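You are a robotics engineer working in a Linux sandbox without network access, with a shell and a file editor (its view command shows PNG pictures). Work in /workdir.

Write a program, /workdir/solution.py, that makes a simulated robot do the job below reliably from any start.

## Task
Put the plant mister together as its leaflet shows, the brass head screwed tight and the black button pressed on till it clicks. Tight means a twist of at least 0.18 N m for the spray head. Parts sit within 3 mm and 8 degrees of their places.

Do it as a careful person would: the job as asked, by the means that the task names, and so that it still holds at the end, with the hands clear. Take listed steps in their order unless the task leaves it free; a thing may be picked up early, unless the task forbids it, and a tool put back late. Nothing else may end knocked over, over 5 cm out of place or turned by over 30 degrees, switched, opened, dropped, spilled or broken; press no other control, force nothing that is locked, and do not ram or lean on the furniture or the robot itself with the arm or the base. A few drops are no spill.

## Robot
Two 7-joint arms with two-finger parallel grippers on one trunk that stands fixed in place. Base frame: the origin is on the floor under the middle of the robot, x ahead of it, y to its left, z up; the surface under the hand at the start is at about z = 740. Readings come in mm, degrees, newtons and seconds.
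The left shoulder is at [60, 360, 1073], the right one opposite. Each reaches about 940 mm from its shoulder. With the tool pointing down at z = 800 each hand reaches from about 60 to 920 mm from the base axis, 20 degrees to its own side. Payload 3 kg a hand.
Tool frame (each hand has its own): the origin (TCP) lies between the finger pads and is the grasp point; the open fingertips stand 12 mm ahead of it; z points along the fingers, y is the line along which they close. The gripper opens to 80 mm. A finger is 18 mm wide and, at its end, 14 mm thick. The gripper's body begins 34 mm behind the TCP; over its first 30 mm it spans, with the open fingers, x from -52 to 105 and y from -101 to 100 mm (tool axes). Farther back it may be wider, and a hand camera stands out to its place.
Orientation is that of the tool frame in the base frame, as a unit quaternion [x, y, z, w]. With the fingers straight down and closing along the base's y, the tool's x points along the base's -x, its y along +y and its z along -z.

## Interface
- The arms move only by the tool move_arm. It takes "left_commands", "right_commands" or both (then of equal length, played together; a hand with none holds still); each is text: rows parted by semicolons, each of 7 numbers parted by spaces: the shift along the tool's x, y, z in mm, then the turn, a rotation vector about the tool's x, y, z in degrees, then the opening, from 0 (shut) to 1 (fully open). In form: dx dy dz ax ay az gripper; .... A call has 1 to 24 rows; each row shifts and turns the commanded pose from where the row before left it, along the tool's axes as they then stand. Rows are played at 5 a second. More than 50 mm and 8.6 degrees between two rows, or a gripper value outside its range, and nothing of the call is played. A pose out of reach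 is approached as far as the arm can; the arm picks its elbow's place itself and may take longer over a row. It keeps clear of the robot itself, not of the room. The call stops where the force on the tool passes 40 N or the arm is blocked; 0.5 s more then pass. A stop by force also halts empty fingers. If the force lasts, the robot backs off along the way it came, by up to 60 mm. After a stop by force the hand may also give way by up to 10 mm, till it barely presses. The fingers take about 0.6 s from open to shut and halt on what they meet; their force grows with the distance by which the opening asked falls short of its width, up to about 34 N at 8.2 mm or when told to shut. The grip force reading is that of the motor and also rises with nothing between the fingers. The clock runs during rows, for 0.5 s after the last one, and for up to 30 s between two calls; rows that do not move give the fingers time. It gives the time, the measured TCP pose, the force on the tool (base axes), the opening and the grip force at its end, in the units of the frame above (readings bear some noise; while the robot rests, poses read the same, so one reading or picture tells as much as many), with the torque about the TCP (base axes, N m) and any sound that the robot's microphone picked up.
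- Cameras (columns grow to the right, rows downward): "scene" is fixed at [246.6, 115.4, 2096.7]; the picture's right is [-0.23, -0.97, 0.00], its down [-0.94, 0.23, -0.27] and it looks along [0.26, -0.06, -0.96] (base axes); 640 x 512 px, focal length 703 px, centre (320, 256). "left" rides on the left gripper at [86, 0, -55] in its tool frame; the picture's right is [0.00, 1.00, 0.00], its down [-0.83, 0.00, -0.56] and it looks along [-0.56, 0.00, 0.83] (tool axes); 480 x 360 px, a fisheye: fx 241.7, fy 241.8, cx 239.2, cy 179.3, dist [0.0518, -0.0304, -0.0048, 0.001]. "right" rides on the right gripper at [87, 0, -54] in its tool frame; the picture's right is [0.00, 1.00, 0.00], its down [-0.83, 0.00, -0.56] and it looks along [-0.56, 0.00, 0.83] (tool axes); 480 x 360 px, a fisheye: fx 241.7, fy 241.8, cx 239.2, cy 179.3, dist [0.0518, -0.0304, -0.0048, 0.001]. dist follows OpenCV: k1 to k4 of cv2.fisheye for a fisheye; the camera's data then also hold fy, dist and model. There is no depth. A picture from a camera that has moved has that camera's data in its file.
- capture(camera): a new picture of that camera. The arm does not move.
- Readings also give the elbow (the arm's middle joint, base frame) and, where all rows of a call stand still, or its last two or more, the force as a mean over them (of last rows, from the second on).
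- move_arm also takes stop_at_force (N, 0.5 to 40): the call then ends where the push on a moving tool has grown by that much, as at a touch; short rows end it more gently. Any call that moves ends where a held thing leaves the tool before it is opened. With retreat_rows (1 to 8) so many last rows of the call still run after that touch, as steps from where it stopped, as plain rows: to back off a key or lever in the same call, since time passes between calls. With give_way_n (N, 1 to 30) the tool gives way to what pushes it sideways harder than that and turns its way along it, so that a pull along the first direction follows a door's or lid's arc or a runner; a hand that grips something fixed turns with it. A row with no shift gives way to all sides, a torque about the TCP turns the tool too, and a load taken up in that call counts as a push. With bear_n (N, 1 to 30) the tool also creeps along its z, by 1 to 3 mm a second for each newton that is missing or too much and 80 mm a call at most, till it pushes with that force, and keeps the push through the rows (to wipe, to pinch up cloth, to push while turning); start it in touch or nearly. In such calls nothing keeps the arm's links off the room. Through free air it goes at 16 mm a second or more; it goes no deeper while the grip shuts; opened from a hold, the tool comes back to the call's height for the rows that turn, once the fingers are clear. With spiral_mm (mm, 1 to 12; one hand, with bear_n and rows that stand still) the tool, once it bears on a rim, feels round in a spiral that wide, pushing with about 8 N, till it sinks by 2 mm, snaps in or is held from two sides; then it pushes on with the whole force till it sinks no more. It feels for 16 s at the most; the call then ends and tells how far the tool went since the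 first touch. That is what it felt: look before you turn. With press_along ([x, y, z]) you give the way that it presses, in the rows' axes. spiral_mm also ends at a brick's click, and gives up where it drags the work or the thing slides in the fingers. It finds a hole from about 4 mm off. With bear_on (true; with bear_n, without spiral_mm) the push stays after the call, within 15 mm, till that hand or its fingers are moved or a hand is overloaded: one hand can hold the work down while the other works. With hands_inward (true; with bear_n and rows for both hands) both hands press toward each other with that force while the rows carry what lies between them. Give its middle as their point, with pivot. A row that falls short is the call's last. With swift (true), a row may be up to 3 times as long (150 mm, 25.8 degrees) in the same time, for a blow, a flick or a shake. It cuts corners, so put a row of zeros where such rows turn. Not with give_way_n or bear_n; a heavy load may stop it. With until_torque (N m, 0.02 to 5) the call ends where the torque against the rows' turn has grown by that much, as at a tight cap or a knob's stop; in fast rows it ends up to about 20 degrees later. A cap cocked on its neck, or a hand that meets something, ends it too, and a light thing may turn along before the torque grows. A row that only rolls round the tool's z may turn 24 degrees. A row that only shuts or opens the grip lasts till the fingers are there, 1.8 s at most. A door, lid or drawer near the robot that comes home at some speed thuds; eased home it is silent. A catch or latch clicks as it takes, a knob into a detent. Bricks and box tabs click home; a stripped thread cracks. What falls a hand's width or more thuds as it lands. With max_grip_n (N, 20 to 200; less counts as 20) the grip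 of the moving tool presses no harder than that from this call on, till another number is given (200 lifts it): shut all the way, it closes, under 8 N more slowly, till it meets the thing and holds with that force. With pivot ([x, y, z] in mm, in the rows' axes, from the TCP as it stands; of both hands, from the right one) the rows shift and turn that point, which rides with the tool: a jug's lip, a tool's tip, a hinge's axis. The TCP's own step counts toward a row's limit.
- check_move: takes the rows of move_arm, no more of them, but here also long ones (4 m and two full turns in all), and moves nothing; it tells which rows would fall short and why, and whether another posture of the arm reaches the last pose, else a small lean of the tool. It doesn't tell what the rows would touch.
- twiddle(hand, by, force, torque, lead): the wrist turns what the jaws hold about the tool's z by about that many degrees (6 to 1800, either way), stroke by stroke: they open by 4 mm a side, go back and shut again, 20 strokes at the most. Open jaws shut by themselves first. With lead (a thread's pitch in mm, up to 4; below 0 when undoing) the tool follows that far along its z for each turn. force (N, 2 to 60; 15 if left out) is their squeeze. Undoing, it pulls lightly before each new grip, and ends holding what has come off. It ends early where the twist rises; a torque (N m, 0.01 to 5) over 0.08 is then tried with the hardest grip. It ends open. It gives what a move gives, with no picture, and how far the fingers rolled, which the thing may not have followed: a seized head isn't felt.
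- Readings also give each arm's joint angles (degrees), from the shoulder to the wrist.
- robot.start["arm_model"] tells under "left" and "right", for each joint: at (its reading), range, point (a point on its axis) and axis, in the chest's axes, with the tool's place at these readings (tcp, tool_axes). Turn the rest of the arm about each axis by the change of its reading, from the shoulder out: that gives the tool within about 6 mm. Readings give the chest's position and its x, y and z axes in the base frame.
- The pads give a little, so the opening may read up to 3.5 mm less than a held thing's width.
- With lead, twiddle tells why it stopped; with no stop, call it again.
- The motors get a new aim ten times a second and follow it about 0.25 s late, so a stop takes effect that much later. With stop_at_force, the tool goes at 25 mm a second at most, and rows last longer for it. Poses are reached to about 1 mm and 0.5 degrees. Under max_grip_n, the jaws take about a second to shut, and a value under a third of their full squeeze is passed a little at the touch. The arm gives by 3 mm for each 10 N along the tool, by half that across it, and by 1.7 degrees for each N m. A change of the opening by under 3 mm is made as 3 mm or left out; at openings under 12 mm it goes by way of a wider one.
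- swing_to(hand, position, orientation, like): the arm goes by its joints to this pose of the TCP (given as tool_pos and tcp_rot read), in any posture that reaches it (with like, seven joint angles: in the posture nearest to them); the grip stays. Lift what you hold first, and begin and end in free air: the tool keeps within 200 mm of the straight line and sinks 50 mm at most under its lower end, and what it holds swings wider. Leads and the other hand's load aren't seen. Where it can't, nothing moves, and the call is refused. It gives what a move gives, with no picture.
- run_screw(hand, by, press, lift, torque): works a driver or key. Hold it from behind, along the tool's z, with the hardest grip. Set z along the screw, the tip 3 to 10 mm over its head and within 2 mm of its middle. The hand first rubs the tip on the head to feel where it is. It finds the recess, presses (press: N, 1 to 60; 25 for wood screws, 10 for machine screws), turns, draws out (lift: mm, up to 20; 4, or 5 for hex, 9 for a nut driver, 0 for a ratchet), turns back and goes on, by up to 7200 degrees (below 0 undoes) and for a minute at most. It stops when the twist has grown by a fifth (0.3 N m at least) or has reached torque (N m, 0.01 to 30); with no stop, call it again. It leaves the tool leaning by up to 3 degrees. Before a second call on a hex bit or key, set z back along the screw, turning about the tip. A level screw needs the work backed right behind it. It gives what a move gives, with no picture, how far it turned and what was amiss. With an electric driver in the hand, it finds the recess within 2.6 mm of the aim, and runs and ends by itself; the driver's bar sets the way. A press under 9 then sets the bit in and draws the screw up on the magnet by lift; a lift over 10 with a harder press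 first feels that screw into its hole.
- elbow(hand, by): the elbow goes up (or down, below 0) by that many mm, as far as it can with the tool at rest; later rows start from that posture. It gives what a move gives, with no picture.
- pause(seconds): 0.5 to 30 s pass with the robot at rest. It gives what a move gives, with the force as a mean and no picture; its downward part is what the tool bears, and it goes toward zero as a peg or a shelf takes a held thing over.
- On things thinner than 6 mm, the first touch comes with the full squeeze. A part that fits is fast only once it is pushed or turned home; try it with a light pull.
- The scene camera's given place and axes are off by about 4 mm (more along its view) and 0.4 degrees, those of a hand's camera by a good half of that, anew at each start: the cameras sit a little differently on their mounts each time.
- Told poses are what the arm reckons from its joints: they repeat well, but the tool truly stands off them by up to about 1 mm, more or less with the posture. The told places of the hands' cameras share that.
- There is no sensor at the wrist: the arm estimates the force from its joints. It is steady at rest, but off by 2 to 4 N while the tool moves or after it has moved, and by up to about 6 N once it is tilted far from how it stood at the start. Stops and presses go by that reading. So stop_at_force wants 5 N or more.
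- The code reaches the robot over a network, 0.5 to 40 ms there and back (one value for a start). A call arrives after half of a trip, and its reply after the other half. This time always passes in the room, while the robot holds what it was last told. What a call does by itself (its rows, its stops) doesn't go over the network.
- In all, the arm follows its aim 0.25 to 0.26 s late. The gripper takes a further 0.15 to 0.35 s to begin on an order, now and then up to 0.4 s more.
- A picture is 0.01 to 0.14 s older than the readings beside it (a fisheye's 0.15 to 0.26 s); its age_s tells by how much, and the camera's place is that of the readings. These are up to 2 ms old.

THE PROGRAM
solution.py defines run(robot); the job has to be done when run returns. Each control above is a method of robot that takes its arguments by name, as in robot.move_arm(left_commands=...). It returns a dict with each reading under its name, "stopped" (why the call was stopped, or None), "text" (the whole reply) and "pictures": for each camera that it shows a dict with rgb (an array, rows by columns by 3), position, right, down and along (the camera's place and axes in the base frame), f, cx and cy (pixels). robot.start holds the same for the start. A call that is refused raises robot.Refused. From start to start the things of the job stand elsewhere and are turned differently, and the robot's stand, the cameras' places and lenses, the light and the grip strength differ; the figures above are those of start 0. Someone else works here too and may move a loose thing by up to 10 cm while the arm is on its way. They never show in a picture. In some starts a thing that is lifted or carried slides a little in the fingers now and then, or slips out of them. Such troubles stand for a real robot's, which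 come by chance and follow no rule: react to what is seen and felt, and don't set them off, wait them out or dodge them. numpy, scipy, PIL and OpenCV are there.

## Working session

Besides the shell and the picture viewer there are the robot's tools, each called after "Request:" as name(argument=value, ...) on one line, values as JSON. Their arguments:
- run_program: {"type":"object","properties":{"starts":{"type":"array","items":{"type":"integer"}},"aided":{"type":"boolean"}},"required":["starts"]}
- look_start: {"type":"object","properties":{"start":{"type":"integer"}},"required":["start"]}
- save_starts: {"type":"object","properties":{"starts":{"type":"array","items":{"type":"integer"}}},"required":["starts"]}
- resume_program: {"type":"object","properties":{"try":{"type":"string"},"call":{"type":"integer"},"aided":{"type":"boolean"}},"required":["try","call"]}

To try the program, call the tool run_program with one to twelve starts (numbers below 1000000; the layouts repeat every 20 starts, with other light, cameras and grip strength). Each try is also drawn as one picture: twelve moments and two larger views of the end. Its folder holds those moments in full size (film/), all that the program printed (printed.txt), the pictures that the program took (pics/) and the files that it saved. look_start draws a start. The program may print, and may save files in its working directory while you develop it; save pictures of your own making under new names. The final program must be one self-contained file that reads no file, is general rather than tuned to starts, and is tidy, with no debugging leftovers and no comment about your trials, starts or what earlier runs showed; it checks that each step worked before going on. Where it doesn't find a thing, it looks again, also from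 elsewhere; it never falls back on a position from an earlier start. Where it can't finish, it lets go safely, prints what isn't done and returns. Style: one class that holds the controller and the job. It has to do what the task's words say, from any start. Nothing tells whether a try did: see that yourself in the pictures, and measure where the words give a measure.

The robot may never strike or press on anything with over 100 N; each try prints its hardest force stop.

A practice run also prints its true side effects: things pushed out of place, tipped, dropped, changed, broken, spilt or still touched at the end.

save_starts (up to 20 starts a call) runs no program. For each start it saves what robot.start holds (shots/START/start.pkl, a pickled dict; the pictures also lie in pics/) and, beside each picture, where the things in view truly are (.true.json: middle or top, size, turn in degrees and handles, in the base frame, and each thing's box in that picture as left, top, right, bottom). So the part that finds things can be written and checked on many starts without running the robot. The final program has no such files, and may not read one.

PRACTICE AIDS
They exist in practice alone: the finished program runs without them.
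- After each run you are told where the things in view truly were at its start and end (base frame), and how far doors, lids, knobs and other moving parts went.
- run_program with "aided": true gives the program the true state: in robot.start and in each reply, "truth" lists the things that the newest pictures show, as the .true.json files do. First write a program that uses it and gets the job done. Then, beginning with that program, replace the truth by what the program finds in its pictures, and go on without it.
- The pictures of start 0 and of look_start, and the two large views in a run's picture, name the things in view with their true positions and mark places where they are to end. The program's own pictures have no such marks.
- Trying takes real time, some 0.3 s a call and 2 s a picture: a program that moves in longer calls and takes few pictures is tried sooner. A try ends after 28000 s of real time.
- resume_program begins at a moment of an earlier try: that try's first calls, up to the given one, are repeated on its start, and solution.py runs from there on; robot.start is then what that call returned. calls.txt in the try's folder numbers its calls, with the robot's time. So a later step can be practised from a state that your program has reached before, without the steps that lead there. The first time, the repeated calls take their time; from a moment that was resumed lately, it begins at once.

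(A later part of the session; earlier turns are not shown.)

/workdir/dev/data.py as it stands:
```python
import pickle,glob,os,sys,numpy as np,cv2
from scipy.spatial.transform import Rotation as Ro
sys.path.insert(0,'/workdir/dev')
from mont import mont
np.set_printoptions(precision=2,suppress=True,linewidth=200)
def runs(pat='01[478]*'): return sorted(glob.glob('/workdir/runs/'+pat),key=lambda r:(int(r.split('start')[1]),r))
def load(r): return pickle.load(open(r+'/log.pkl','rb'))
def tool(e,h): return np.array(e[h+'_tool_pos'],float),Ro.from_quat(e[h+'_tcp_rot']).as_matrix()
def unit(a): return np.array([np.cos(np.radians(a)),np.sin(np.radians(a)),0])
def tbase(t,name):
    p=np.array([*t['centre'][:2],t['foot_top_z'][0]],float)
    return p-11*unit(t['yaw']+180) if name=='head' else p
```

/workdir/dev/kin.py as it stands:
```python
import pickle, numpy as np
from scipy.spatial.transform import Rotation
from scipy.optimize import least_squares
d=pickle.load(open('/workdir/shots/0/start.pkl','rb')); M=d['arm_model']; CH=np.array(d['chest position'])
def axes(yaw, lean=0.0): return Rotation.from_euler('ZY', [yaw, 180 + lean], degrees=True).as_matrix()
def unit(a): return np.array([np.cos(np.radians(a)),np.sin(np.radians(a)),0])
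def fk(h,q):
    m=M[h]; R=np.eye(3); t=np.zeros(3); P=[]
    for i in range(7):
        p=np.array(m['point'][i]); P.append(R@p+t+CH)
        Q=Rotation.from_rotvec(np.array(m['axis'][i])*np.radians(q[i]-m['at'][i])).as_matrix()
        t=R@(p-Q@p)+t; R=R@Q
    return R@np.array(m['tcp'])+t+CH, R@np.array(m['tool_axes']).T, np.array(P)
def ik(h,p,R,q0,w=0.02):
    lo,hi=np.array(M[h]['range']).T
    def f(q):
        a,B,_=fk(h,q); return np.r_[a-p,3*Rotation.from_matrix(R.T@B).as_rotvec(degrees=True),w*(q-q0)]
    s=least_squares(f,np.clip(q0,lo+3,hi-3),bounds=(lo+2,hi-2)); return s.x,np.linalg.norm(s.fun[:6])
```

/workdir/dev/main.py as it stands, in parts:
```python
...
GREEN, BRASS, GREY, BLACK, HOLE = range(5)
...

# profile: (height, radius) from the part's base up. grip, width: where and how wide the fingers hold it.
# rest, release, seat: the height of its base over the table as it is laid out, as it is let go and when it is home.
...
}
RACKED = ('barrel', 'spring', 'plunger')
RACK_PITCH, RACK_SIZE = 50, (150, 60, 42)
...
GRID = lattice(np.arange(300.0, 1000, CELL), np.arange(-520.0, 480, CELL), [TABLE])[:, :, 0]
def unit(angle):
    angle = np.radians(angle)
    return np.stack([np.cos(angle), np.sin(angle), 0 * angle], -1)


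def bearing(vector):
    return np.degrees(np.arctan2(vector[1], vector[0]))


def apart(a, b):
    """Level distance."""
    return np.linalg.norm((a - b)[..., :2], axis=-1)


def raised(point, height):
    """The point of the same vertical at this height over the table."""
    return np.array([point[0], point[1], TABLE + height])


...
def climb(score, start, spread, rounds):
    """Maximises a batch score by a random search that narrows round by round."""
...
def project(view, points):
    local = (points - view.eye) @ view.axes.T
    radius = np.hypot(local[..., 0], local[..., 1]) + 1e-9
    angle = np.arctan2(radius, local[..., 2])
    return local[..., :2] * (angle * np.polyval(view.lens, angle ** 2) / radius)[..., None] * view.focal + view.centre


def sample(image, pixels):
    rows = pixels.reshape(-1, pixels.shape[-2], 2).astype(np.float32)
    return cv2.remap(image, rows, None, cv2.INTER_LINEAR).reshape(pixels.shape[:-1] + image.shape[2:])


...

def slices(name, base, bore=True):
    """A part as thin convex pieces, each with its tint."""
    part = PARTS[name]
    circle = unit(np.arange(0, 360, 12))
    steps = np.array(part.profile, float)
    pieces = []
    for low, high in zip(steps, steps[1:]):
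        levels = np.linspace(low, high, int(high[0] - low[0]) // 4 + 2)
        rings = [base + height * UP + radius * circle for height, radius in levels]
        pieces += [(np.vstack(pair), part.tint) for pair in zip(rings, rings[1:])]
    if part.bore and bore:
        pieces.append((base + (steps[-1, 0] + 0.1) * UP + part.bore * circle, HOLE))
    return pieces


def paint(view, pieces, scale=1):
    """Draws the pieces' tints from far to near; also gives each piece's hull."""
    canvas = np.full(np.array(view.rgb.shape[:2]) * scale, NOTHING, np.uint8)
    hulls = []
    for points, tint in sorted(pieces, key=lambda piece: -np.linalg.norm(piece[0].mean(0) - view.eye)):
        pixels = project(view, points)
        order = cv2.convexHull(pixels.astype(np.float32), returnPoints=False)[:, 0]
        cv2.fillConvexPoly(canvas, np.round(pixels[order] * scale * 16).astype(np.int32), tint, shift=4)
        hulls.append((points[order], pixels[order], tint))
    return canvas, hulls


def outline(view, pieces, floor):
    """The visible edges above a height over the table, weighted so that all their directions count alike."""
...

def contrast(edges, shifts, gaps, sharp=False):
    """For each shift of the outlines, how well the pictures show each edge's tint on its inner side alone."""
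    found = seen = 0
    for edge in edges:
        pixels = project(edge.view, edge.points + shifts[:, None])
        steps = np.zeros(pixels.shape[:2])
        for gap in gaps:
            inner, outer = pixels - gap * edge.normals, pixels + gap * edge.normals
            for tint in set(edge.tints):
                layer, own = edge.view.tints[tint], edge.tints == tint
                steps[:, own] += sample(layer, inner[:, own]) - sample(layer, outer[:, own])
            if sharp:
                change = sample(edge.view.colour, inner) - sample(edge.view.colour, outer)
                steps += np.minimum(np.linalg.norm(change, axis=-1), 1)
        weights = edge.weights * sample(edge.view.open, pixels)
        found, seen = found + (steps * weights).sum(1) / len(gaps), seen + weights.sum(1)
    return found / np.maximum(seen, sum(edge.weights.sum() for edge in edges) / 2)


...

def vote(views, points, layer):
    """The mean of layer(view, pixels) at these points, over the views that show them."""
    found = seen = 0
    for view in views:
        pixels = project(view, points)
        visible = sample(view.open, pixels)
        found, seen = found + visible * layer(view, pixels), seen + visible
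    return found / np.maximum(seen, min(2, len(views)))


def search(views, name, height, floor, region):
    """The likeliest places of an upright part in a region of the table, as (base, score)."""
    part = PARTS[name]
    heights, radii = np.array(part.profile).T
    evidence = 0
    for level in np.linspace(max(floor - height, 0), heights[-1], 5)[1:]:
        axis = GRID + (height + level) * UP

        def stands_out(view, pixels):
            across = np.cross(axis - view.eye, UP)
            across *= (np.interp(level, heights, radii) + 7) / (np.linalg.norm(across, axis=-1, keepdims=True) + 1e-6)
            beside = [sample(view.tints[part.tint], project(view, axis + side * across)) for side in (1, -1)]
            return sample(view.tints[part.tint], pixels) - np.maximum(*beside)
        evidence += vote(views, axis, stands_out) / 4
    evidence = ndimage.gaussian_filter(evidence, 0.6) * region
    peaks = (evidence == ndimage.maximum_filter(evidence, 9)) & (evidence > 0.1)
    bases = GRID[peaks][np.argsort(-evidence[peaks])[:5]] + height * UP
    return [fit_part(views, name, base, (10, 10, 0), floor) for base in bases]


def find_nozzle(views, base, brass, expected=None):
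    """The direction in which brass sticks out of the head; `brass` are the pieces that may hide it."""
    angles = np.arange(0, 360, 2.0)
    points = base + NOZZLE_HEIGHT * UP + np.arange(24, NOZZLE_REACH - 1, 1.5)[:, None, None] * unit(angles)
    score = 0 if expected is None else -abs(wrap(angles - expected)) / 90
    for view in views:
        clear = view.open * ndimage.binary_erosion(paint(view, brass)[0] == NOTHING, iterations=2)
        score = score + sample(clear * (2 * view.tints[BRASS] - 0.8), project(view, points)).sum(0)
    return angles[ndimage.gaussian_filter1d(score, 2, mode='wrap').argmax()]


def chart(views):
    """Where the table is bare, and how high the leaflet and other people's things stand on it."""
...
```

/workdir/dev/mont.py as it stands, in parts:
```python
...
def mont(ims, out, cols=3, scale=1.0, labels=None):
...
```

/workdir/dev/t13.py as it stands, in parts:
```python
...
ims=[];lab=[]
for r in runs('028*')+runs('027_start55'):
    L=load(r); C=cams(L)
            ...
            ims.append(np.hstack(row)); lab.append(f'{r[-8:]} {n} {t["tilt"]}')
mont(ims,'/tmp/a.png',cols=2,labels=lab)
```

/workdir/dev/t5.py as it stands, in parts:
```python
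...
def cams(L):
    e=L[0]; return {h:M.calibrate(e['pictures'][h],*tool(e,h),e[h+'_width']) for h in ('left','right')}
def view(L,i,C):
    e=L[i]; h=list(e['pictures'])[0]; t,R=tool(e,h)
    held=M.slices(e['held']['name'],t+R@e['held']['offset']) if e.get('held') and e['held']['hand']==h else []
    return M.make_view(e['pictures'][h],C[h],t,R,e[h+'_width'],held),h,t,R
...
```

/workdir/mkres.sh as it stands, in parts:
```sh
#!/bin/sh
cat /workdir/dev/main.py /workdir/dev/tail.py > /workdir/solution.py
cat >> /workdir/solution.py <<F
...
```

```bash
cd /workdir; cat > dev/t15.py <<'E'
from kin import *
np.set_printoptions(suppress=True,linewidth=200)
q0=np.array([5.6,-15.4,9.3,142.3,3.1,53.0,12.7]); S=np.array([60,-360,0.])
def path(h,q,poses):
    worst=0
    for p,y,l in poses:
        q,e=ik(h,p,axes(y,l),q,0.05); worst=max(worst,e)
    return q,worst
for P in ([560,0,1150],[560,0,1250],[500,0,1250],[620,0,1200],[560,-100,1200]):
    P=np.array(P,float); h=np.degrees(np.arctan2(*(P-S)[1::-1])); print(P,round(h))
    for dy in (-110,-90,70,90,110,130):
        q,e=path('right',q0,[(P,h+y,0) for y in np.linspace(0,dy,8)])
        q2,e2=path('right',q,[(P,h+dy,l) for l in np.linspace(0,180,19)])
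        print(dy,round(e,1),round(e2,1),q2.round(),fk('right',q2)[2][[3,5]].round().tolist())
    q,e=path('left',q0*[-1,1,-1,1,-1,1,-1],[(P,0,0)]); print('left',round(e,1),q.round(),fk('left',q)[2][[3,5]].round().tolist())
E
cd dev; python t15.py
```

```text
[ 560.    0. 1150.] 36
-110 0.1 0.0 [  1.  53.  35. 106. 132. 142.  40.] [[351.0, -309.0, 1212.0], [524.0, -80.0, 943.0]]
-90 0.1 0.0 [ -8.  59.  46. 104. 120. 135.  55.] [[366.0, -344.0, 1186.0], [531.0, -83.0, 943.0]]
70 0.1 0.0 [  69.   52.  -33.  106. -134.  143.  -82.] [[206.0, -105.0, 1216.0], [473.0, -11.0, 943.0]]
90 0.1 0.0 [  61.   48.  -25.  107. -144.  147.  -67.] [[227.0, -126.0, 1229.0], [474.0, -20.0, 943.0]]
110 0.1 0.0 [  52.   45.  -15.  108. -158.  150.  -55.] [[251.0, -154.0, 1239.0], [478.0, -32.0, 943.0]]
130 0.1 0.0 [  49.   45.  -12.  108. -162.  151.  -38.] [[258.0, -162.0, 1242.0], [480.0, -36.0, 943.0]]
left 0.1 [25. 10. 12. 94. -2. 76. 37.] [[175.0, 288.0, 1370.0], [490.0, 53.0, 1357.0]]
[ 560.    0. 1250.] 36
-110 0.2 0.0 [  6.  36.  31. 111. 153. 140.  52.] [[296.0, -293.0, 1289.0], [508.0, -71.0, 1043.0]]
-90 0.2 0.0 [ -7.  42.  45. 110. 138. 134.  64.] [[321.0, -333.0, 1267.0], [519.0, -78.0, 1043.0]]
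70 0.2 0.0 [  69.   37.  -35.  111. -149.  139.  -90.] [[191.0, -148.0, 1284.0], [475.0, -24.0, 1043.0]]
90 0.2 0.0 [  56.   33.  -21.  112. -162.  142.  -78.] [[217.0, -181.0, 1296.0], [480.0, -36.0, 1043.0]]
110 0.2 0.0 [  56.   33.  -21.  112. -162.  142.  -58.] [[217.0, -181.0, 1296.0], [480.0, -36.0, 1043.0]]
130 0.2 0.1 [  56.   33.  -21.  112. -162.  142.  -38.] [[217.0, -181.0, 1296.0], [480.0, -36.0, 1043.0]]
left 0.2 [27. 12. 11. 77. -2. 91. 37.] [[183.0, 281.0, 1365.0], [490.0, 53.0, 1457.0]]
[ 500.    0. 1250.] 39
-110 0.1 0.0 [ 10.  28.  29. 122. 156. 145.  54.] [[265.0, -285.0, 1316.0], [450.0, -73.0, 1043.0]]
-90 0.1 0.0 [ -4.  34.  43. 121. 142. 141.  65.] [[291.0, -321.0, 1301.0], [462.0, -79.0, 1043.0]]
70 0.1 0.0 [  67.   28.  -27.  123. -158.  146.  -95.] [[178.0, -179.0, 1318.0], [420.0, -36.0, 1043.0]]
90 0.1 0.1 [  62.   27.  -22.  123. -162.  147.  -78.] [[186.0, -188.0, 1320.0], [422.0, -40.0, 1043.0]]
110 0.1 0.1 [  62.   27.  -22.  123. -162.  147.  -58.] [[186.0, -188.0, 1320.0], [422.0, -40.0, 1043.0]]
130 0.1 0.2 [  62.   27.  -22.  123. -162.  147.  -38.] [[186.0, -188.0, 1320.0], [422.0, -40.0, 1043.0]]
left 0.1 [23.  2. 17. 90. -1. 88. 40.] [[135.0, 303.0, 1386.0], [432.0, 56.0, 1457.0]]
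[ 620.    0. 1200.] 33
-110 0.2 0.0 [  0.  52.  37.  96. 139. 134.  46.] [[349.0, -308.0, 1216.0], [571.0, -73.0, 993.0]]
-90 0.2 0.0 [ -9.  59.  49.  95. 125. 127.  60.] [[366.0, -344.0, 1187.0], [580.0, -78.0, 993.0]]
70 0.2 0.1 [  71.   56.  -44.   96. -131.  130.  -83.] [[212.0, -100.0, 1200.0], [532.0, -8.0, 993.0]]
90 0.2 0.0 [  60.   49.  -30.   97. -146.  137.  -70.] [[240.0, -134.0, 1226.0], [534.0, -20.0, 993.0]]
110 0.2 0.0 [  49.   45.  -17.   98. -161.  140.  -58.] [[264.0, -166.0, 1240.0], [538.0, -32.0, 993.0]]
130 0.2 0.0 [  47.   45.  -16.   98. -162.  141.  -39.] [[266.0, -169.0, 1241.0], [538.0, -33.0, 993.0]]
left 0.2 [28. 21.  6. 71. -2. 88. 34.] [[224.0, 262.0, 1338.0], [547.0, 49.0, 1407.0]]
[ 560. -100. 1200.] 27
-110 0.1 0.0 [ -2.  35.  27. 122. 148. 150.  48.] [[303.0, -330.0, 1289.0], [502.0, -167.0, 993.0]]
-90 0.1 0.0 [-13.  40.  39. 120. 135. 145.  60.] [[318.0, -368.0, 1274.0], [512.0, -174.0, 993.0]]
70 0.1 0.0 [  60.   36.  -30.  121. -145.  149.  -86.] [[219.0, -171.0, 1286.0], [472.0, -106.0, 993.0]]
90 0.1 0.0 [  50.   33.  -21.  122. -156.  152.  -73.] [[236.0, -197.0, 1295.0], [474.0, -117.0, 993.0]]
110 0.1 0.0 [  44.   32.  -15.  123. -162.  153.  -58.] [[244.0, -211.0, 1298.0], [475.0, -123.0, 993.0]]
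130 0.1 0.1 [  44.   32.  -15.  123. -162.  153.  -38.] [[244.0, -211.0, 1298.0], [475.0, -123.0, 993.0]]
left 0.3 [38. 25.  7. 66. -3. 90. 44.] [[217.0, 226.0, 1326.0], [497.0, -38.0, 1407.0]]
```

```bash
cd /workdir
python - <<'E'
import re
s=open('dev/main.py').read()
a=s.index("# profile: (height, radius)"); b=s.index("RACKED = ")
s=s[:a]+'''
def solid(tint, profile, grip, width, rest=0, release=0, seat=0, bore=0, piston=0):
    """A part. Its profile is (height, radius) from the base up; `bore` is a hole in its top, `piston` a black foot.

    The fingers hold it at the height `grip`, `width` apart. `rest`, `release` and `seat` are the heights of its base
    over the table as it is laid out, as it is let go and when it is home.
    """
    profile = np.array(profile, float)
    return SimpleNamespace(tint=tint, profile=profile, length=profile[-1, 0], radius=profile[:, 1].max(), grip=grip,
                           width=width, rest=rest, release=release, seat=seat, bore=bore, piston=piston)


PARTS = {
    'bottle': solid(GREEN, [(0, 27), (3, 29), (68, 29), (84, 25), (97, 14), (115, 14)], grip=108, width=28),
    'barrel': solid(GREY, [(0, 3), (51, 3), (56, 9.6), (106, 9.6), (106, 14), (108.5, 14), (108.5, 9.5), (123, 9.5)],
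                    grip=123, width=18.5, rest=6, release=10, seat=10, bore=7),
    'spring': solid(GREY, [(0, 6), (30, 6)], grip=32, width=11, rest=32, release=113, seat=78),
    'plunger': solid(BRASS, [(0, 6), (11, 6), (11, 4.7), (60.3, 4.7), (62, 3.9)],
                     grip=60, width=9, rest=22, release=110.5, seat=110, piston=11),
    'head': solid(BRASS, [(0, 18.6), (13.5, 18.6), (13.5, 17.2), (29, 14), (32, 12.6)],
                  grip=20, width=36.5, release=120, seat=112, bore=5.2),
    'button': solid(BLACK, [(0, 12), (12.5, 12.4), (14, 8), (15, 0)], grip=13.5, width=24, release=162, seat=164),
}
'''+s[b:]
a=s.index("def slices("); b=s.index("def paint(")
s=s[:a]+'''def slices(name, base, axis=UP, bore=True):
    """A part as thin convex pieces, each with its tint."""
    part = PARTS[name]
    circle = unit(np.arange(0, 360, 12))[:, :2] @ np.linalg.svd([axis])[2][1:]
    pieces = []
    for low, high in zip(part.profile, part.profile[1:]):
        levels = np.linspace(low, high, int(high[0] - low[0]) // 4 + 2)
        rings = [base + height * axis + radius * circle for height, radius in levels]
        pieces += [(np.vstack(pair), BLACK if high[0] <= part.piston else part.tint) for pair in zip(rings, rings[1:])]
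    if part.bore and bore:
        pieces.append((base + (part.length + 0.1) * axis + part.bore * circle, HOLE))
    return pieces


'''+s[b:]
a=s.index("def contrast("); b=s.index("def vote(")
s=s[:a]+'''def moved(points, motions, pivot):
    """The points after each motion, a shift and a rotation vector about the pivot."""
    turns = Rotation.from_rotvec(-motions[:, 3:], degrees=True).as_matrix()
    return (points - pivot) @ turns + pivot + motions[:, None, :3]


def contrast(edges, motions, pivot, gaps, sharp=False):
    """For each motion of the outlines, how well the pictures show each edge's tint on its inner side alone."""
    found = seen = 0
    for edge in edges:
        pixels = project(edge.view, moved(edge.points, motions, pivot))
        steps = np.zeros(pixels.shape[:2])
        for gap in gaps:
            inner, outer = pixels - gap * edge.normals, pixels + gap * edge.normals
            for tint in set(edge.tints):
                layer, own = edge.view.tints[tint], edge.tints == tint
                steps[:, own] += sample(layer, inner[:, own]) - sample(layer, outer[:, own])
            if sharp:
                change = sample(edge.view.colour, inner) - sample(edge.view.colour, outer)
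                steps += np.minimum(np.linalg.norm(change, axis=-1), 1)
        weights = edge.weights * sample(edge.view.open, pixels)
        found, seen = found + (steps * weights).sum(1) / len(gaps), seen + weights.sum(1)
    return found / np.maximum(seen, sum(edge.weights.sum() for edge in edges) / 2)


def fit(views, pieces, base, shift, floor=0, axis=UP, turn=(0, 0, 0)):
    """Moves pieces onto the pictures, within a shift and a turn. Gives their base, their axis and a score up to 1."""
    spread, marks = np.array([*shift, *turn]), np.array([base, base + axis])
    for gaps, rounds, sharp in (((2, 5), 2, False), ((0.8, 1.6), 4, True)):
        edges = [edge for edge in (outline(view, pieces, floor) for view in views) if len(edge.points)]
        if not edges:
            return SimpleNamespace(base=base, axis=axis, score=0.0)
        pivot = edges[0].points.mean(0)
        motion = climb(lambda motions: contrast(edges, motions, pivot, gaps, sharp), np.zeros(6), spread, rounds)[None]
        pieces = [(moved(points, motion, pivot)[0], tint) for points, tint in pieces]
        marks, spread = moved(marks, motion, pivot)[0], np.minimum(spread, [3, 3, 3, 8, 8, 8])
    return SimpleNamespace(base=marks[0], axis=marks[1] - marks[0], score=contrast(edges, motion, pivot, (2, 3))[0])


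def fit_part(views, name, base, shift, floor=0, axis=UP, turn=(0, 0, 0)):
    return fit(views, slices(name, base, axis), base, shift, floor, axis, turn)


'''+s[b:]
a=s.index("def search("); b=s.index("def find_nozzle(")
s=s[:a]+'''def search(views, name, region, height, axes=(UP,), floor=0, ends=(1,)):
    """The likeliest places of a part whose middle is at this height. Its axis is one of `axes`, times one of `ends`."""
    part = PARTS[name]

    def stands_out(view, pixels):
        across = np.cross(points - view.eye, axis)
        across *= (np.interp(level, *part.profile.T) + 7) / (np.linalg.norm(across, axis=-1, keepdims=True) + 1e-6)
        beside = [sample(view.tints[part.tint], project(view, points + side * across)) for side in (1, -1)]
        return sample(view.tints[part.tint], pixels) - np.maximum(*beside)
    evidence = np.zeros((len(axes), *region.shape))
    for layer, axis in zip(evidence, axes):
        for level in np.linspace(max(floor - height + part.length / 2, 0) if floor else 0, part.length, 9)[1::2]:
            points = GRID + height * UP + (level - part.length / 2) * axis
            layer += ndimage.gaussian_filter(vote(views, points, stands_out), 0.6) * region / 4
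    best = evidence.max(0)
    peaks = np.argwhere((best == ndimage.maximum_filter(best, 9)) & (best > 0.1))
    places = []
    for row, column in sorted(peaks, key=lambda peak: -best[tuple(peak)])[:5]:
        for axis in np.outer(ends, axes[evidence[:, row, column].argmax()]):
            base = GRID[row, column] + height * UP - part.length / 2 * axis
            places.append(fit_part(views, name, base, (10, 10, 0), floor, axis, (0, 0, 20 * (len(axes) > 1))))
    return places


'''+s[b:]
open('dev/main.py','w').write(s)
E
cat > dev/t16.py <<'E'
from t5 import *
import time
UP=M.UP
for r in runs('028*')+runs('027_start55'):
    L=load(r); C=cams(L)
    caps=[i for i,e in enumerate(L) if e['kind']=='capture'][-4:]
    T={}
    for e in L: T.update(e['truth'])
    V=[view(L,i,C)[0] for i in caps]
    tb=M.chart(V); region=(M.ndimage.uniform_filter(tb.wood,31)>0.35)&(tb.leaflet<20)
    for n in ('spring','plunger','head','button'):
        t=T[n]; c=np.array(t['centre'],float); p=M.PARTS[n]; t0=time.time(); out=[]
        if r.endswith('55') and n=='spring': continue
        def show(tag,P):
            P=sorted(P,key=lambda q:-q.score)[:2]
            out.append(tag+' '+' '.join(f"{q.score:.2f}@{M.apart(q.base+q.axis*p.length/2,c):.0f}/{M.bearing(q.axis) if abs(q.axis[2])<.9 else q.axis[2]:.0f}" for q in P))
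        if n in ('spring','plunger'):
            slot=np.array(T['holder']['centre'],float)+(M.RACKED.index(n)-1)*50*unit(T['holder']['yaw'])
            show('slot',[M.fit_part(V,n,M.raised(slot,p.rest),(8,8,0),46)])
            q=M.fit_part(V,n,M.raised(slot,p.rest),(10,10,0),46,UP,(35,35,0)); out.append(f'lean {q.score:.2f} t{np.degrees(np.arccos(q.axis[2])):.0f}')
            A=unit_=M.unit(np.arange(0,180,22.5))
            show('table',M.search(V,n,region,p.radius,A,0,(1,-1))); show('rack',M.search(V,n,region,42+p.radius,A,0,(1,-1)))
        else: show('up/down',M.search(V,n,region,p.length/2,(UP,),0,(1,-1)))
        print(r[-7:],n[:4],'z',c[2]-740,'t',t['tilt'],'|',' | '.join(out),f'{time.time()-t0:.0f}s')
E
cd dev; python t16.py
```

```text
_start0 spri z 49.0 t 18 | slot 0.71@3/1 | lean 0.77 t17 | table 0.56@192/90 0.56@192/-90 | rack 0.54@6/-109 0.54@6/71 4s
_start0 plun z 53.0 t 0 | slot 0.98@2/1 | lean 0.98 t3 | table 0.33@511/107 0.29@501/-73 | rack 0.48@483/108 0.39@476/-73 7s
_start0 head z 16.0 t 0 | up/down 0.94@11/1 0.74@16/-1 1s
_start0 butt z 8.0 t 0 | up/down 0.99@1/1 0.99@2/-1 1s
_start1 spri z 50.0 t 33 | slot 0.61@3/1 | lean 0.78 t33 | table 0.57@265/91 0.57@265/-89 | rack 0.74@4/76 0.74@4/-104 5s
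_start1 plun z 53.0 t 0 | slot 0.99@0/1 | lean 0.99 t3 | table 0.37@696/110 0.34@62/-146 | rack 0.51@647/114 0.42@681/-67 11s
_start1 head z 16.0 t 180 | up/down 0.97@11/-1 0.67@5/1 2s
_start1 butt z 8.0 t 0 | up/down 0.97@1/-1 0.96@0/1 2s
_start3 spri z 48.0 t 90 | slot 0.40@5/1 | lean 0.57 t22 | table 0.51@191/88 0.51@191/-92 | rack 0.53@1/91 0.53@1/-89 6s
_start3 plun z 6.0 t 91 | slot -0.00@121/1 | lean 0.02 t25 | table 0.59@1/-38 0.39@649/110 | rack 0.48@582/113 0.42@593/-72 10s
_start3 head z 16.0 t 0 | up/down 0.88@12/1 0.74@12/-1 2s
_start3 butt z 8.0 t 0 | up/down 0.96@2/1 0.94@2/-1 1s
_start5 spri z 48.0 t 0 | slot 0.77@1/1 | lean 0.77 t9 | table 0.57@199/98 0.57@199/-82 | rack 0.54@170/104 0.54@170/-76 5s
_start5 plun z 53.0 t 0 | slot 0.97@1/1 | lean 0.97 t2 | table 0.47@446/106 0.40@446/-74 | rack 0.47@412/106 0.41@404/-75 9s
_start5 head z 16.0 t 180 | up/down 0.85@10/-1 0.56@11/1 2s
_start5 butt z 8.0 t 0 | up/down 0.89@1/1 0.87@1/-1 1s
_start6 spri z 48.0 t 89 | slot 0.59@15/1 | lean 0.71 t26 | table 0.70@280/94 0.70@280/-86 | rack 0.76@3/80 0.76@3/-100 5s
_start6 plun z 53.0 t 8 | slot 0.93@1/1 | lean 0.94 t6 | table 0.36@560/-80 0.33@561/100 | rack 0.41@517/-63 0.39@520/95 9s
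_start6 head z 16.0 t 0 | up/down 0.92@12/1 0.71@13/-1 2s
_start6 butt z 8.0 t 0 | up/down 0.96@2/-1 0.95@3/1 2s
_start8 spri z 48.0 t 0 | slot 0.81@1/1 | lean 0.81 t9 | table 0.54@292/96 0.54@292/-84 | rack 0.59@7/-121 0.59@7/59 6s
_start8 plun z 6.0 t 91 | slot 0.01@121/1 | lean 0.05 t41 | table 0.82@1/153 0.51@11/-28 | rack 0.46@41/155 0.44@623/-66 11s
_start8 head z 16.0 t 0 | up/down 0.88@10/1 0.71@15/-1 2s
_start8 butt z 7.0 t 180 | up/down 0.89@0/1 0.89@0/-1 2s
start11 spri z 48.0 t 0 | slot 0.72@2/1 | lean 0.68 t8 | table 0.69@282/96 0.69@282/-84 | rack 0.55@271/89 0.55@271/-91 5s
start11 plun z 53.0 t 0 | slot 0.95@1/1 | lean 0.95 t3 | table 0.36@577/-78 0.35@588/103 | rack 0.34@567/103 0.34@547/103 8s
start11 head z 16.0 t 0 | up/down 0.81@9/1 0.64@3/-1 2s
start11 butt z 7.0 t 180 | up/down 0.98@2/1 0.96@2/-1 1s
start12 spri z 48.0 t 0 | slot 0.77@4/1 | lean 0.76 t8 | table 0.52@339/-33 0.52@339/147 | rack 0.52@7/-150 0.52@7/30 6s
start12 plun z 48.0 t 91 | slot 0.24@17/1 | lean 0.33 t26 | table 0.44@35/134 0.28@30/-48 | rack 0.83@4/133 0.53@503/113 10s
start12 head z 16.0 t 0 | up/down 0.89@8/1 0.72@8/-1 2s
start12 butt z 8.0 t 0 | up/down 0.95@3/-1 0.95@3/1 1s
start55 plun z 6.0 t 91 | slot 0.00@139/1 | lean 0.02 t26 | table 0.34@12/-101 0.30@52/-98 | rack 0.46@420/108 0.32@423/-71 8s
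start55 head z 16.0 t 0 | up/down 0.81@10/1 0.63@12/-1 1s
start55 butt z 8.0 t 0 | up/down 0.97@2/1 0.97@2/-1 2s
```

```bash
cd /workdir; cat > dev/t17.py <<'E'
from t5 import *
UP=M.UP; ims=[]
for r in runs('028*')[:6]:
    L=load(r); C=cams(L)
    caps=[i for i,e in enumerate(L) if e['kind']=='capture'][-4:]
    V=[view(L,i,C)[0] for i in caps]
    tb=M.chart(V); region=(M.ndimage.uniform_filter(tb.wood,31)>0.35)&(tb.leaflet<20)
    top=np.mean([M.sample(v.rgb,M.project(v,M.GRID))*1. for v in V],0).astype(np.uint8)
    top[~region]//=2; top[L[-1]['state']['clutter']]=(255,0,0)
    top=cv2.resize(top,None,fx=2,fy=2)
    A=M.unit(np.arange(0,180,22.5))
    for h,col in ((6,(0,0,255)),(48,(255,0,255))):
        for q in M.search(V,'spring',region,h,A):
            if q.score>.4:
                a,b=(((p-M.GRID[0,0])/2)[1::-1].astype(int) for p in (q.base,q.base+30*q.axis))
                cv2.line(top,tuple(map(int,a)),tuple(map(int,b)),col,2); cv2.putText(top,f'{q.score:.2f}',tuple(map(int,a)),0,.4,col)
    ims.append(top)
mont(ims,'/tmp/a.png',cols=3)
E
cd dev; python t17.py
```

```text
(no output)
```

View /tmp/a.png

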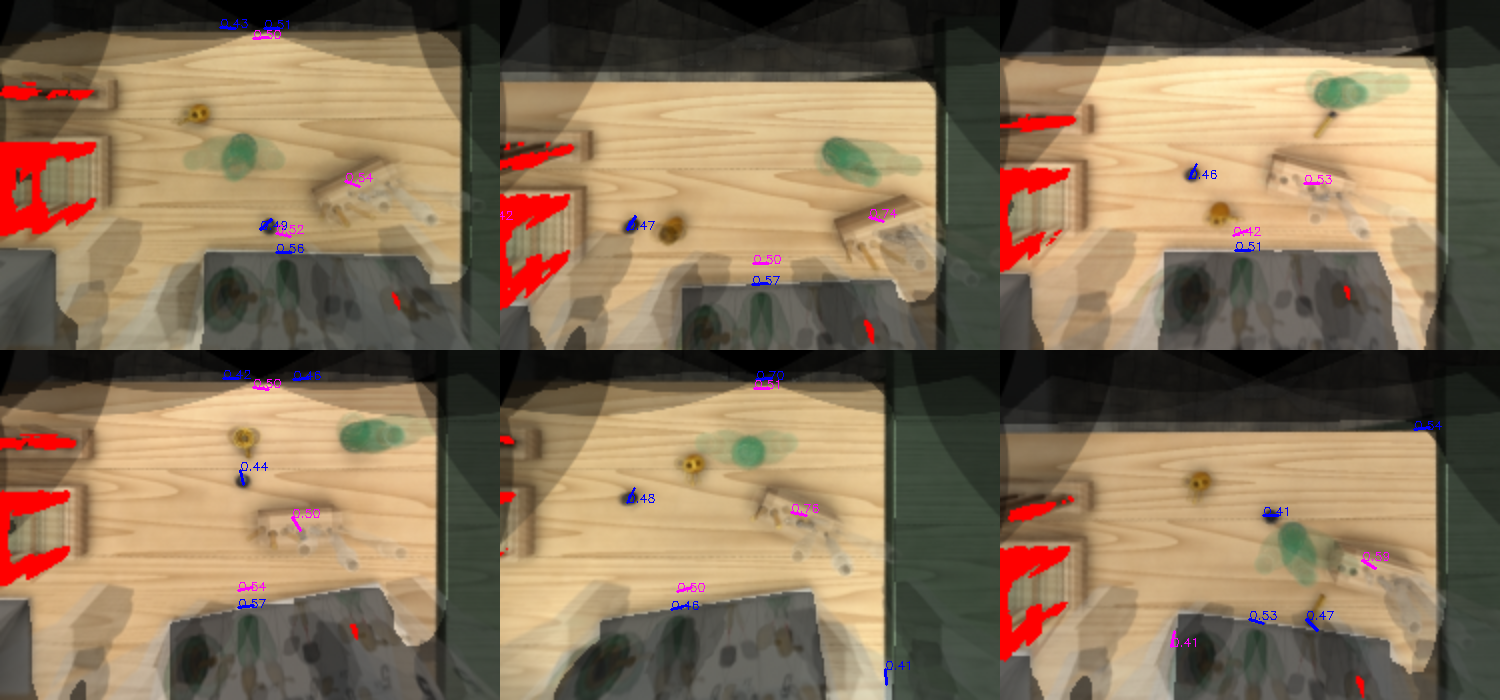

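```bash
cd /workdir; python - <<'E'
s=open('dev/main.py').read()
a=s.index("def search("); b=s.index("def find_nozzle(")
s=s[:a]+'''def changes(views):
    """The views with only those tints that the first picture from the same place did not have."""
    return [SimpleNamespace(**{**vars(view), 'tints': {
        tint: np.maximum(layer - cv2.dilate(view.before[tint], np.ones((3, 3))), 0) if view.before else layer
        for tint, layer in view.tints.items()}}) for view in views]


def search(views, name, region, support=0, axes=(UP,), floor=0):
    """The likeliest places of a part that rests at some height, with one of these axes or the opposite one."""
    part, box = PARTS[name], ndimage.find_objects(region.astype(int))[0]
    lowest = min(points[:, 2].min() for points, _ in slices(name, -part.length / 2 * axes[0], axes[0]))
    middles = GRID[box] + (support - lowest) * UP

    def stands_out(view, pixels):
        across = np.cross(points - view.eye, axis)
        across *= (np.interp(level, *part.profile.T) + 7) / (np.linalg.norm(across, axis=-1, keepdims=True) + 1e-6)
        beside = [sample(view.tints[part.tint], project(view, points + side * across)) for side in (1, -1)]
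        return sample(view.tints[part.tint], pixels) - np.maximum(*beside)
    evidence = np.zeros((len(axes), *middles.shape[:2]))
    for layer, axis in zip(evidence, axes):
        for level in np.linspace(max(floor - support, 0), part.length, 9)[1::2]:
            points = middles + (level - part.length / 2) * axis
            layer += ndimage.gaussian_filter(vote(views, points, stands_out), 0.6) * region[box] / 4
    best = evidence.max(0)
    peaks = [tuple(peak) for peak in np.argwhere((best == ndimage.maximum_filter(best, 9)) & (best > 0.1))]
    places = []
    for peak in sorted(peaks, key=lambda peak: -best[peak])[:5]:
        likeliest = evidence[:, peak[0], peak[1]].argmax()
        for index in {likeliest, likeliest - len(axes) // 2}:
            base, turn = middles[peak] - part.length / 2 * axes[index], 20 * (len(axes) > 2)
            places.append(fit_part(views, name, base, (10, 10, 0), floor, axes[index], (0, 0, turn)))
    return places


def socket_shows(views, top):
    """Whether the middle of a black top is darker than the ring around it."""
    circle = unit(np.arange(0, 360, 30))
    middle, ring = (np.median(vote(views, top + radius * circle, lambda view, at: sample(view.colour, at)[..., 1]))
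                    for radius in (2, 8.5))
    return middle - ring


'''+s[b:]
s=s.replace("rest=0, release=0, seat=0, bore=0, piston=0):","rest=0, release=0, seat=0, bore=0, piston=0, slope=0, sway=0):")
s=s.replace("bore=bore, piston=piston)","bore=bore, piston=piston,\n                           slope=slope, sway=sway)")
s=s.replace("release=10, seat=10, bore=7)","release=10, seat=10, bore=7, slope=0.1)")
s=s.replace("release=113, seat=78)","release=113, seat=78, sway=30)")
s=s.replace("seat=110, piston=11)","seat=110, piston=11, slope=-0.025, sway=10)")
open('dev/main.py','w').write(s)
E
cat > dev/t16.py <<'E'
from t5 import *
import time
UP=M.UP
for r in runs('028*')+runs('027_start55'):
    L=load(r); C=cams(L)
    allc=[i for i,e in enumerate(L) if e['kind']=='capture']; caps=allc[-12:-8] if r.endswith('55') else allc[-4:]
    T={}
    for e in L: T.update(e['truth'])
    V=[view(L,i,C)[0] for i in caps]
    for v,i in zip(V,allc): v.before=view(L,i,C)[0].tints
    tb=M.chart(V); region=(M.ndimage.uniform_filter(tb.wood,31)>0.35)&(tb.leaflet<20)
    for n in ('spring','plunger','button'):
        t=T[n]; c=np.array(t['centre'],float); p=M.PARTS[n]; t0=time.time(); out=[]
        if r.endswith('55') and n=='spring': continue
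        def show(tag,P):
            P=sorted(P,key=lambda q:-q.score)[:2]
            out.append(tag+' '+' '.join(f"{q.score:.2f}@{M.apart(q.base+q.axis*p.length/2,c):.0f}/{M.bearing(q.axis) if abs(q.axis[2])<.9 else q.axis[2]:.0f}" for q in P))
        if n in ('spring','plunger'):
            A=M.unit(np.arange(0,360,22.5))+p.slope*UP
            show('table',M.search(M.changes(V),n,region,0,A))
        else:
            q=max(M.search(V,n,region),key=lambda q:q.score); out.append(f'{M.socket_shows(V,q.base+15*UP):.2f}'); out.append(str(np.array([M.socket_shows([v],q.base+15*UP) for v in V])))
        print(r[-7:],n[:4],'z',c[2]-740,'t',t['tilt'],'|',' | '.join(out),f'{time.time()-t0:.0f}s')
E
cd dev; python t16.py
```

```text
_start0 spri z 49.0 t 18 | table 0.16@187/143 0.16@187/-37 2s
_start0 plun z 53.0 t 0 | table 0.24@299/176 0.23@306/-86 4s
_start0 butt z 8.0 t 0 | -0.18 | [-0.19 -0.21 -0.24 -0.15] 1s
_start1 spri z 50.0 t 33 | table 0.45@489/153 0.45@489/-27 3s
_start1 plun z 53.0 t 0 | table 0.27@350/155 0.26@341/-37 4s
_start1 butt z 8.0 t 0 | -0.20 | [-0.25 -0.16 -0.16  0.  ] 1s
_start3 spri z 48.0 t 90 | table 0.29@144/-122 0.29@144/58 2s
_start3 plun z 6.0 t 91 | table 0.61@1/-37 0.24@270/70 5s
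_start3 butt z 8.0 t 0 | -0.09 | [-0.49 -0.19  0.25  0.12] 1s
_start5 spri z 48.0 t 0 | table 0.07@593/89 0.07@593/-91 3s
_start5 plun z 53.0 t 0 | table 0.34@153/10 0.18@143/-163 4s
_start5 butt z 8.0 t 0 | 0.05 | [-0.34  0.28  0.29  0.33] 1s
_start6 spri z 48.0 t 89 | table 0.17@17/73 0.17@17/-107 2s
_start6 plun z 53.0 t 8 | table 0.14@45/-114 0.09@184/10 4s
_start6 butt z 8.0 t 0 | -0.11 | [-0.32 -0.08  0.07 -0.12] 1s
_start8 spri z 48.0 t 0 | table 0.40@213/-88 0.40@213/92 3s
_start8 plun z 6.0 t 91 | table 0.80@1/153 0.50@10/-27 6s
_start8 butt z 7.0 t 180 | -1.03 | [-1.09 -0.8  -1.14 -1.  ] 1s
start11 spri z 48.0 t 0 | table 0.44@198/78 0.44@198/-102 2s
start11 plun z 53.0 t 0 | table 0.17@269/90 0.16@257/-89 3s
start11 butt z 7.0 t 180 | -0.79 | [-0.69 -0.96 -0.69 -0.66] 1s
start12 spri z 48.0 t 0 | table 0.51@339/-33 0.51@339/147 2s
start12 plun z 48.0 t 91 | table 0.36@34/133 0.25@208/96 3s
start12 butt z 8.0 t 0 | -0.15 | [-0.26 -0.15  0.1  -0.12] 1s
start55 plun z 6.0 t 91 | table 0.82@1/80 0.45@10/-102 2s
start55 butt z 8.0 t 0 | -0.20 | [-0.3  -0.09 -0.03 -0.32] 1s
```

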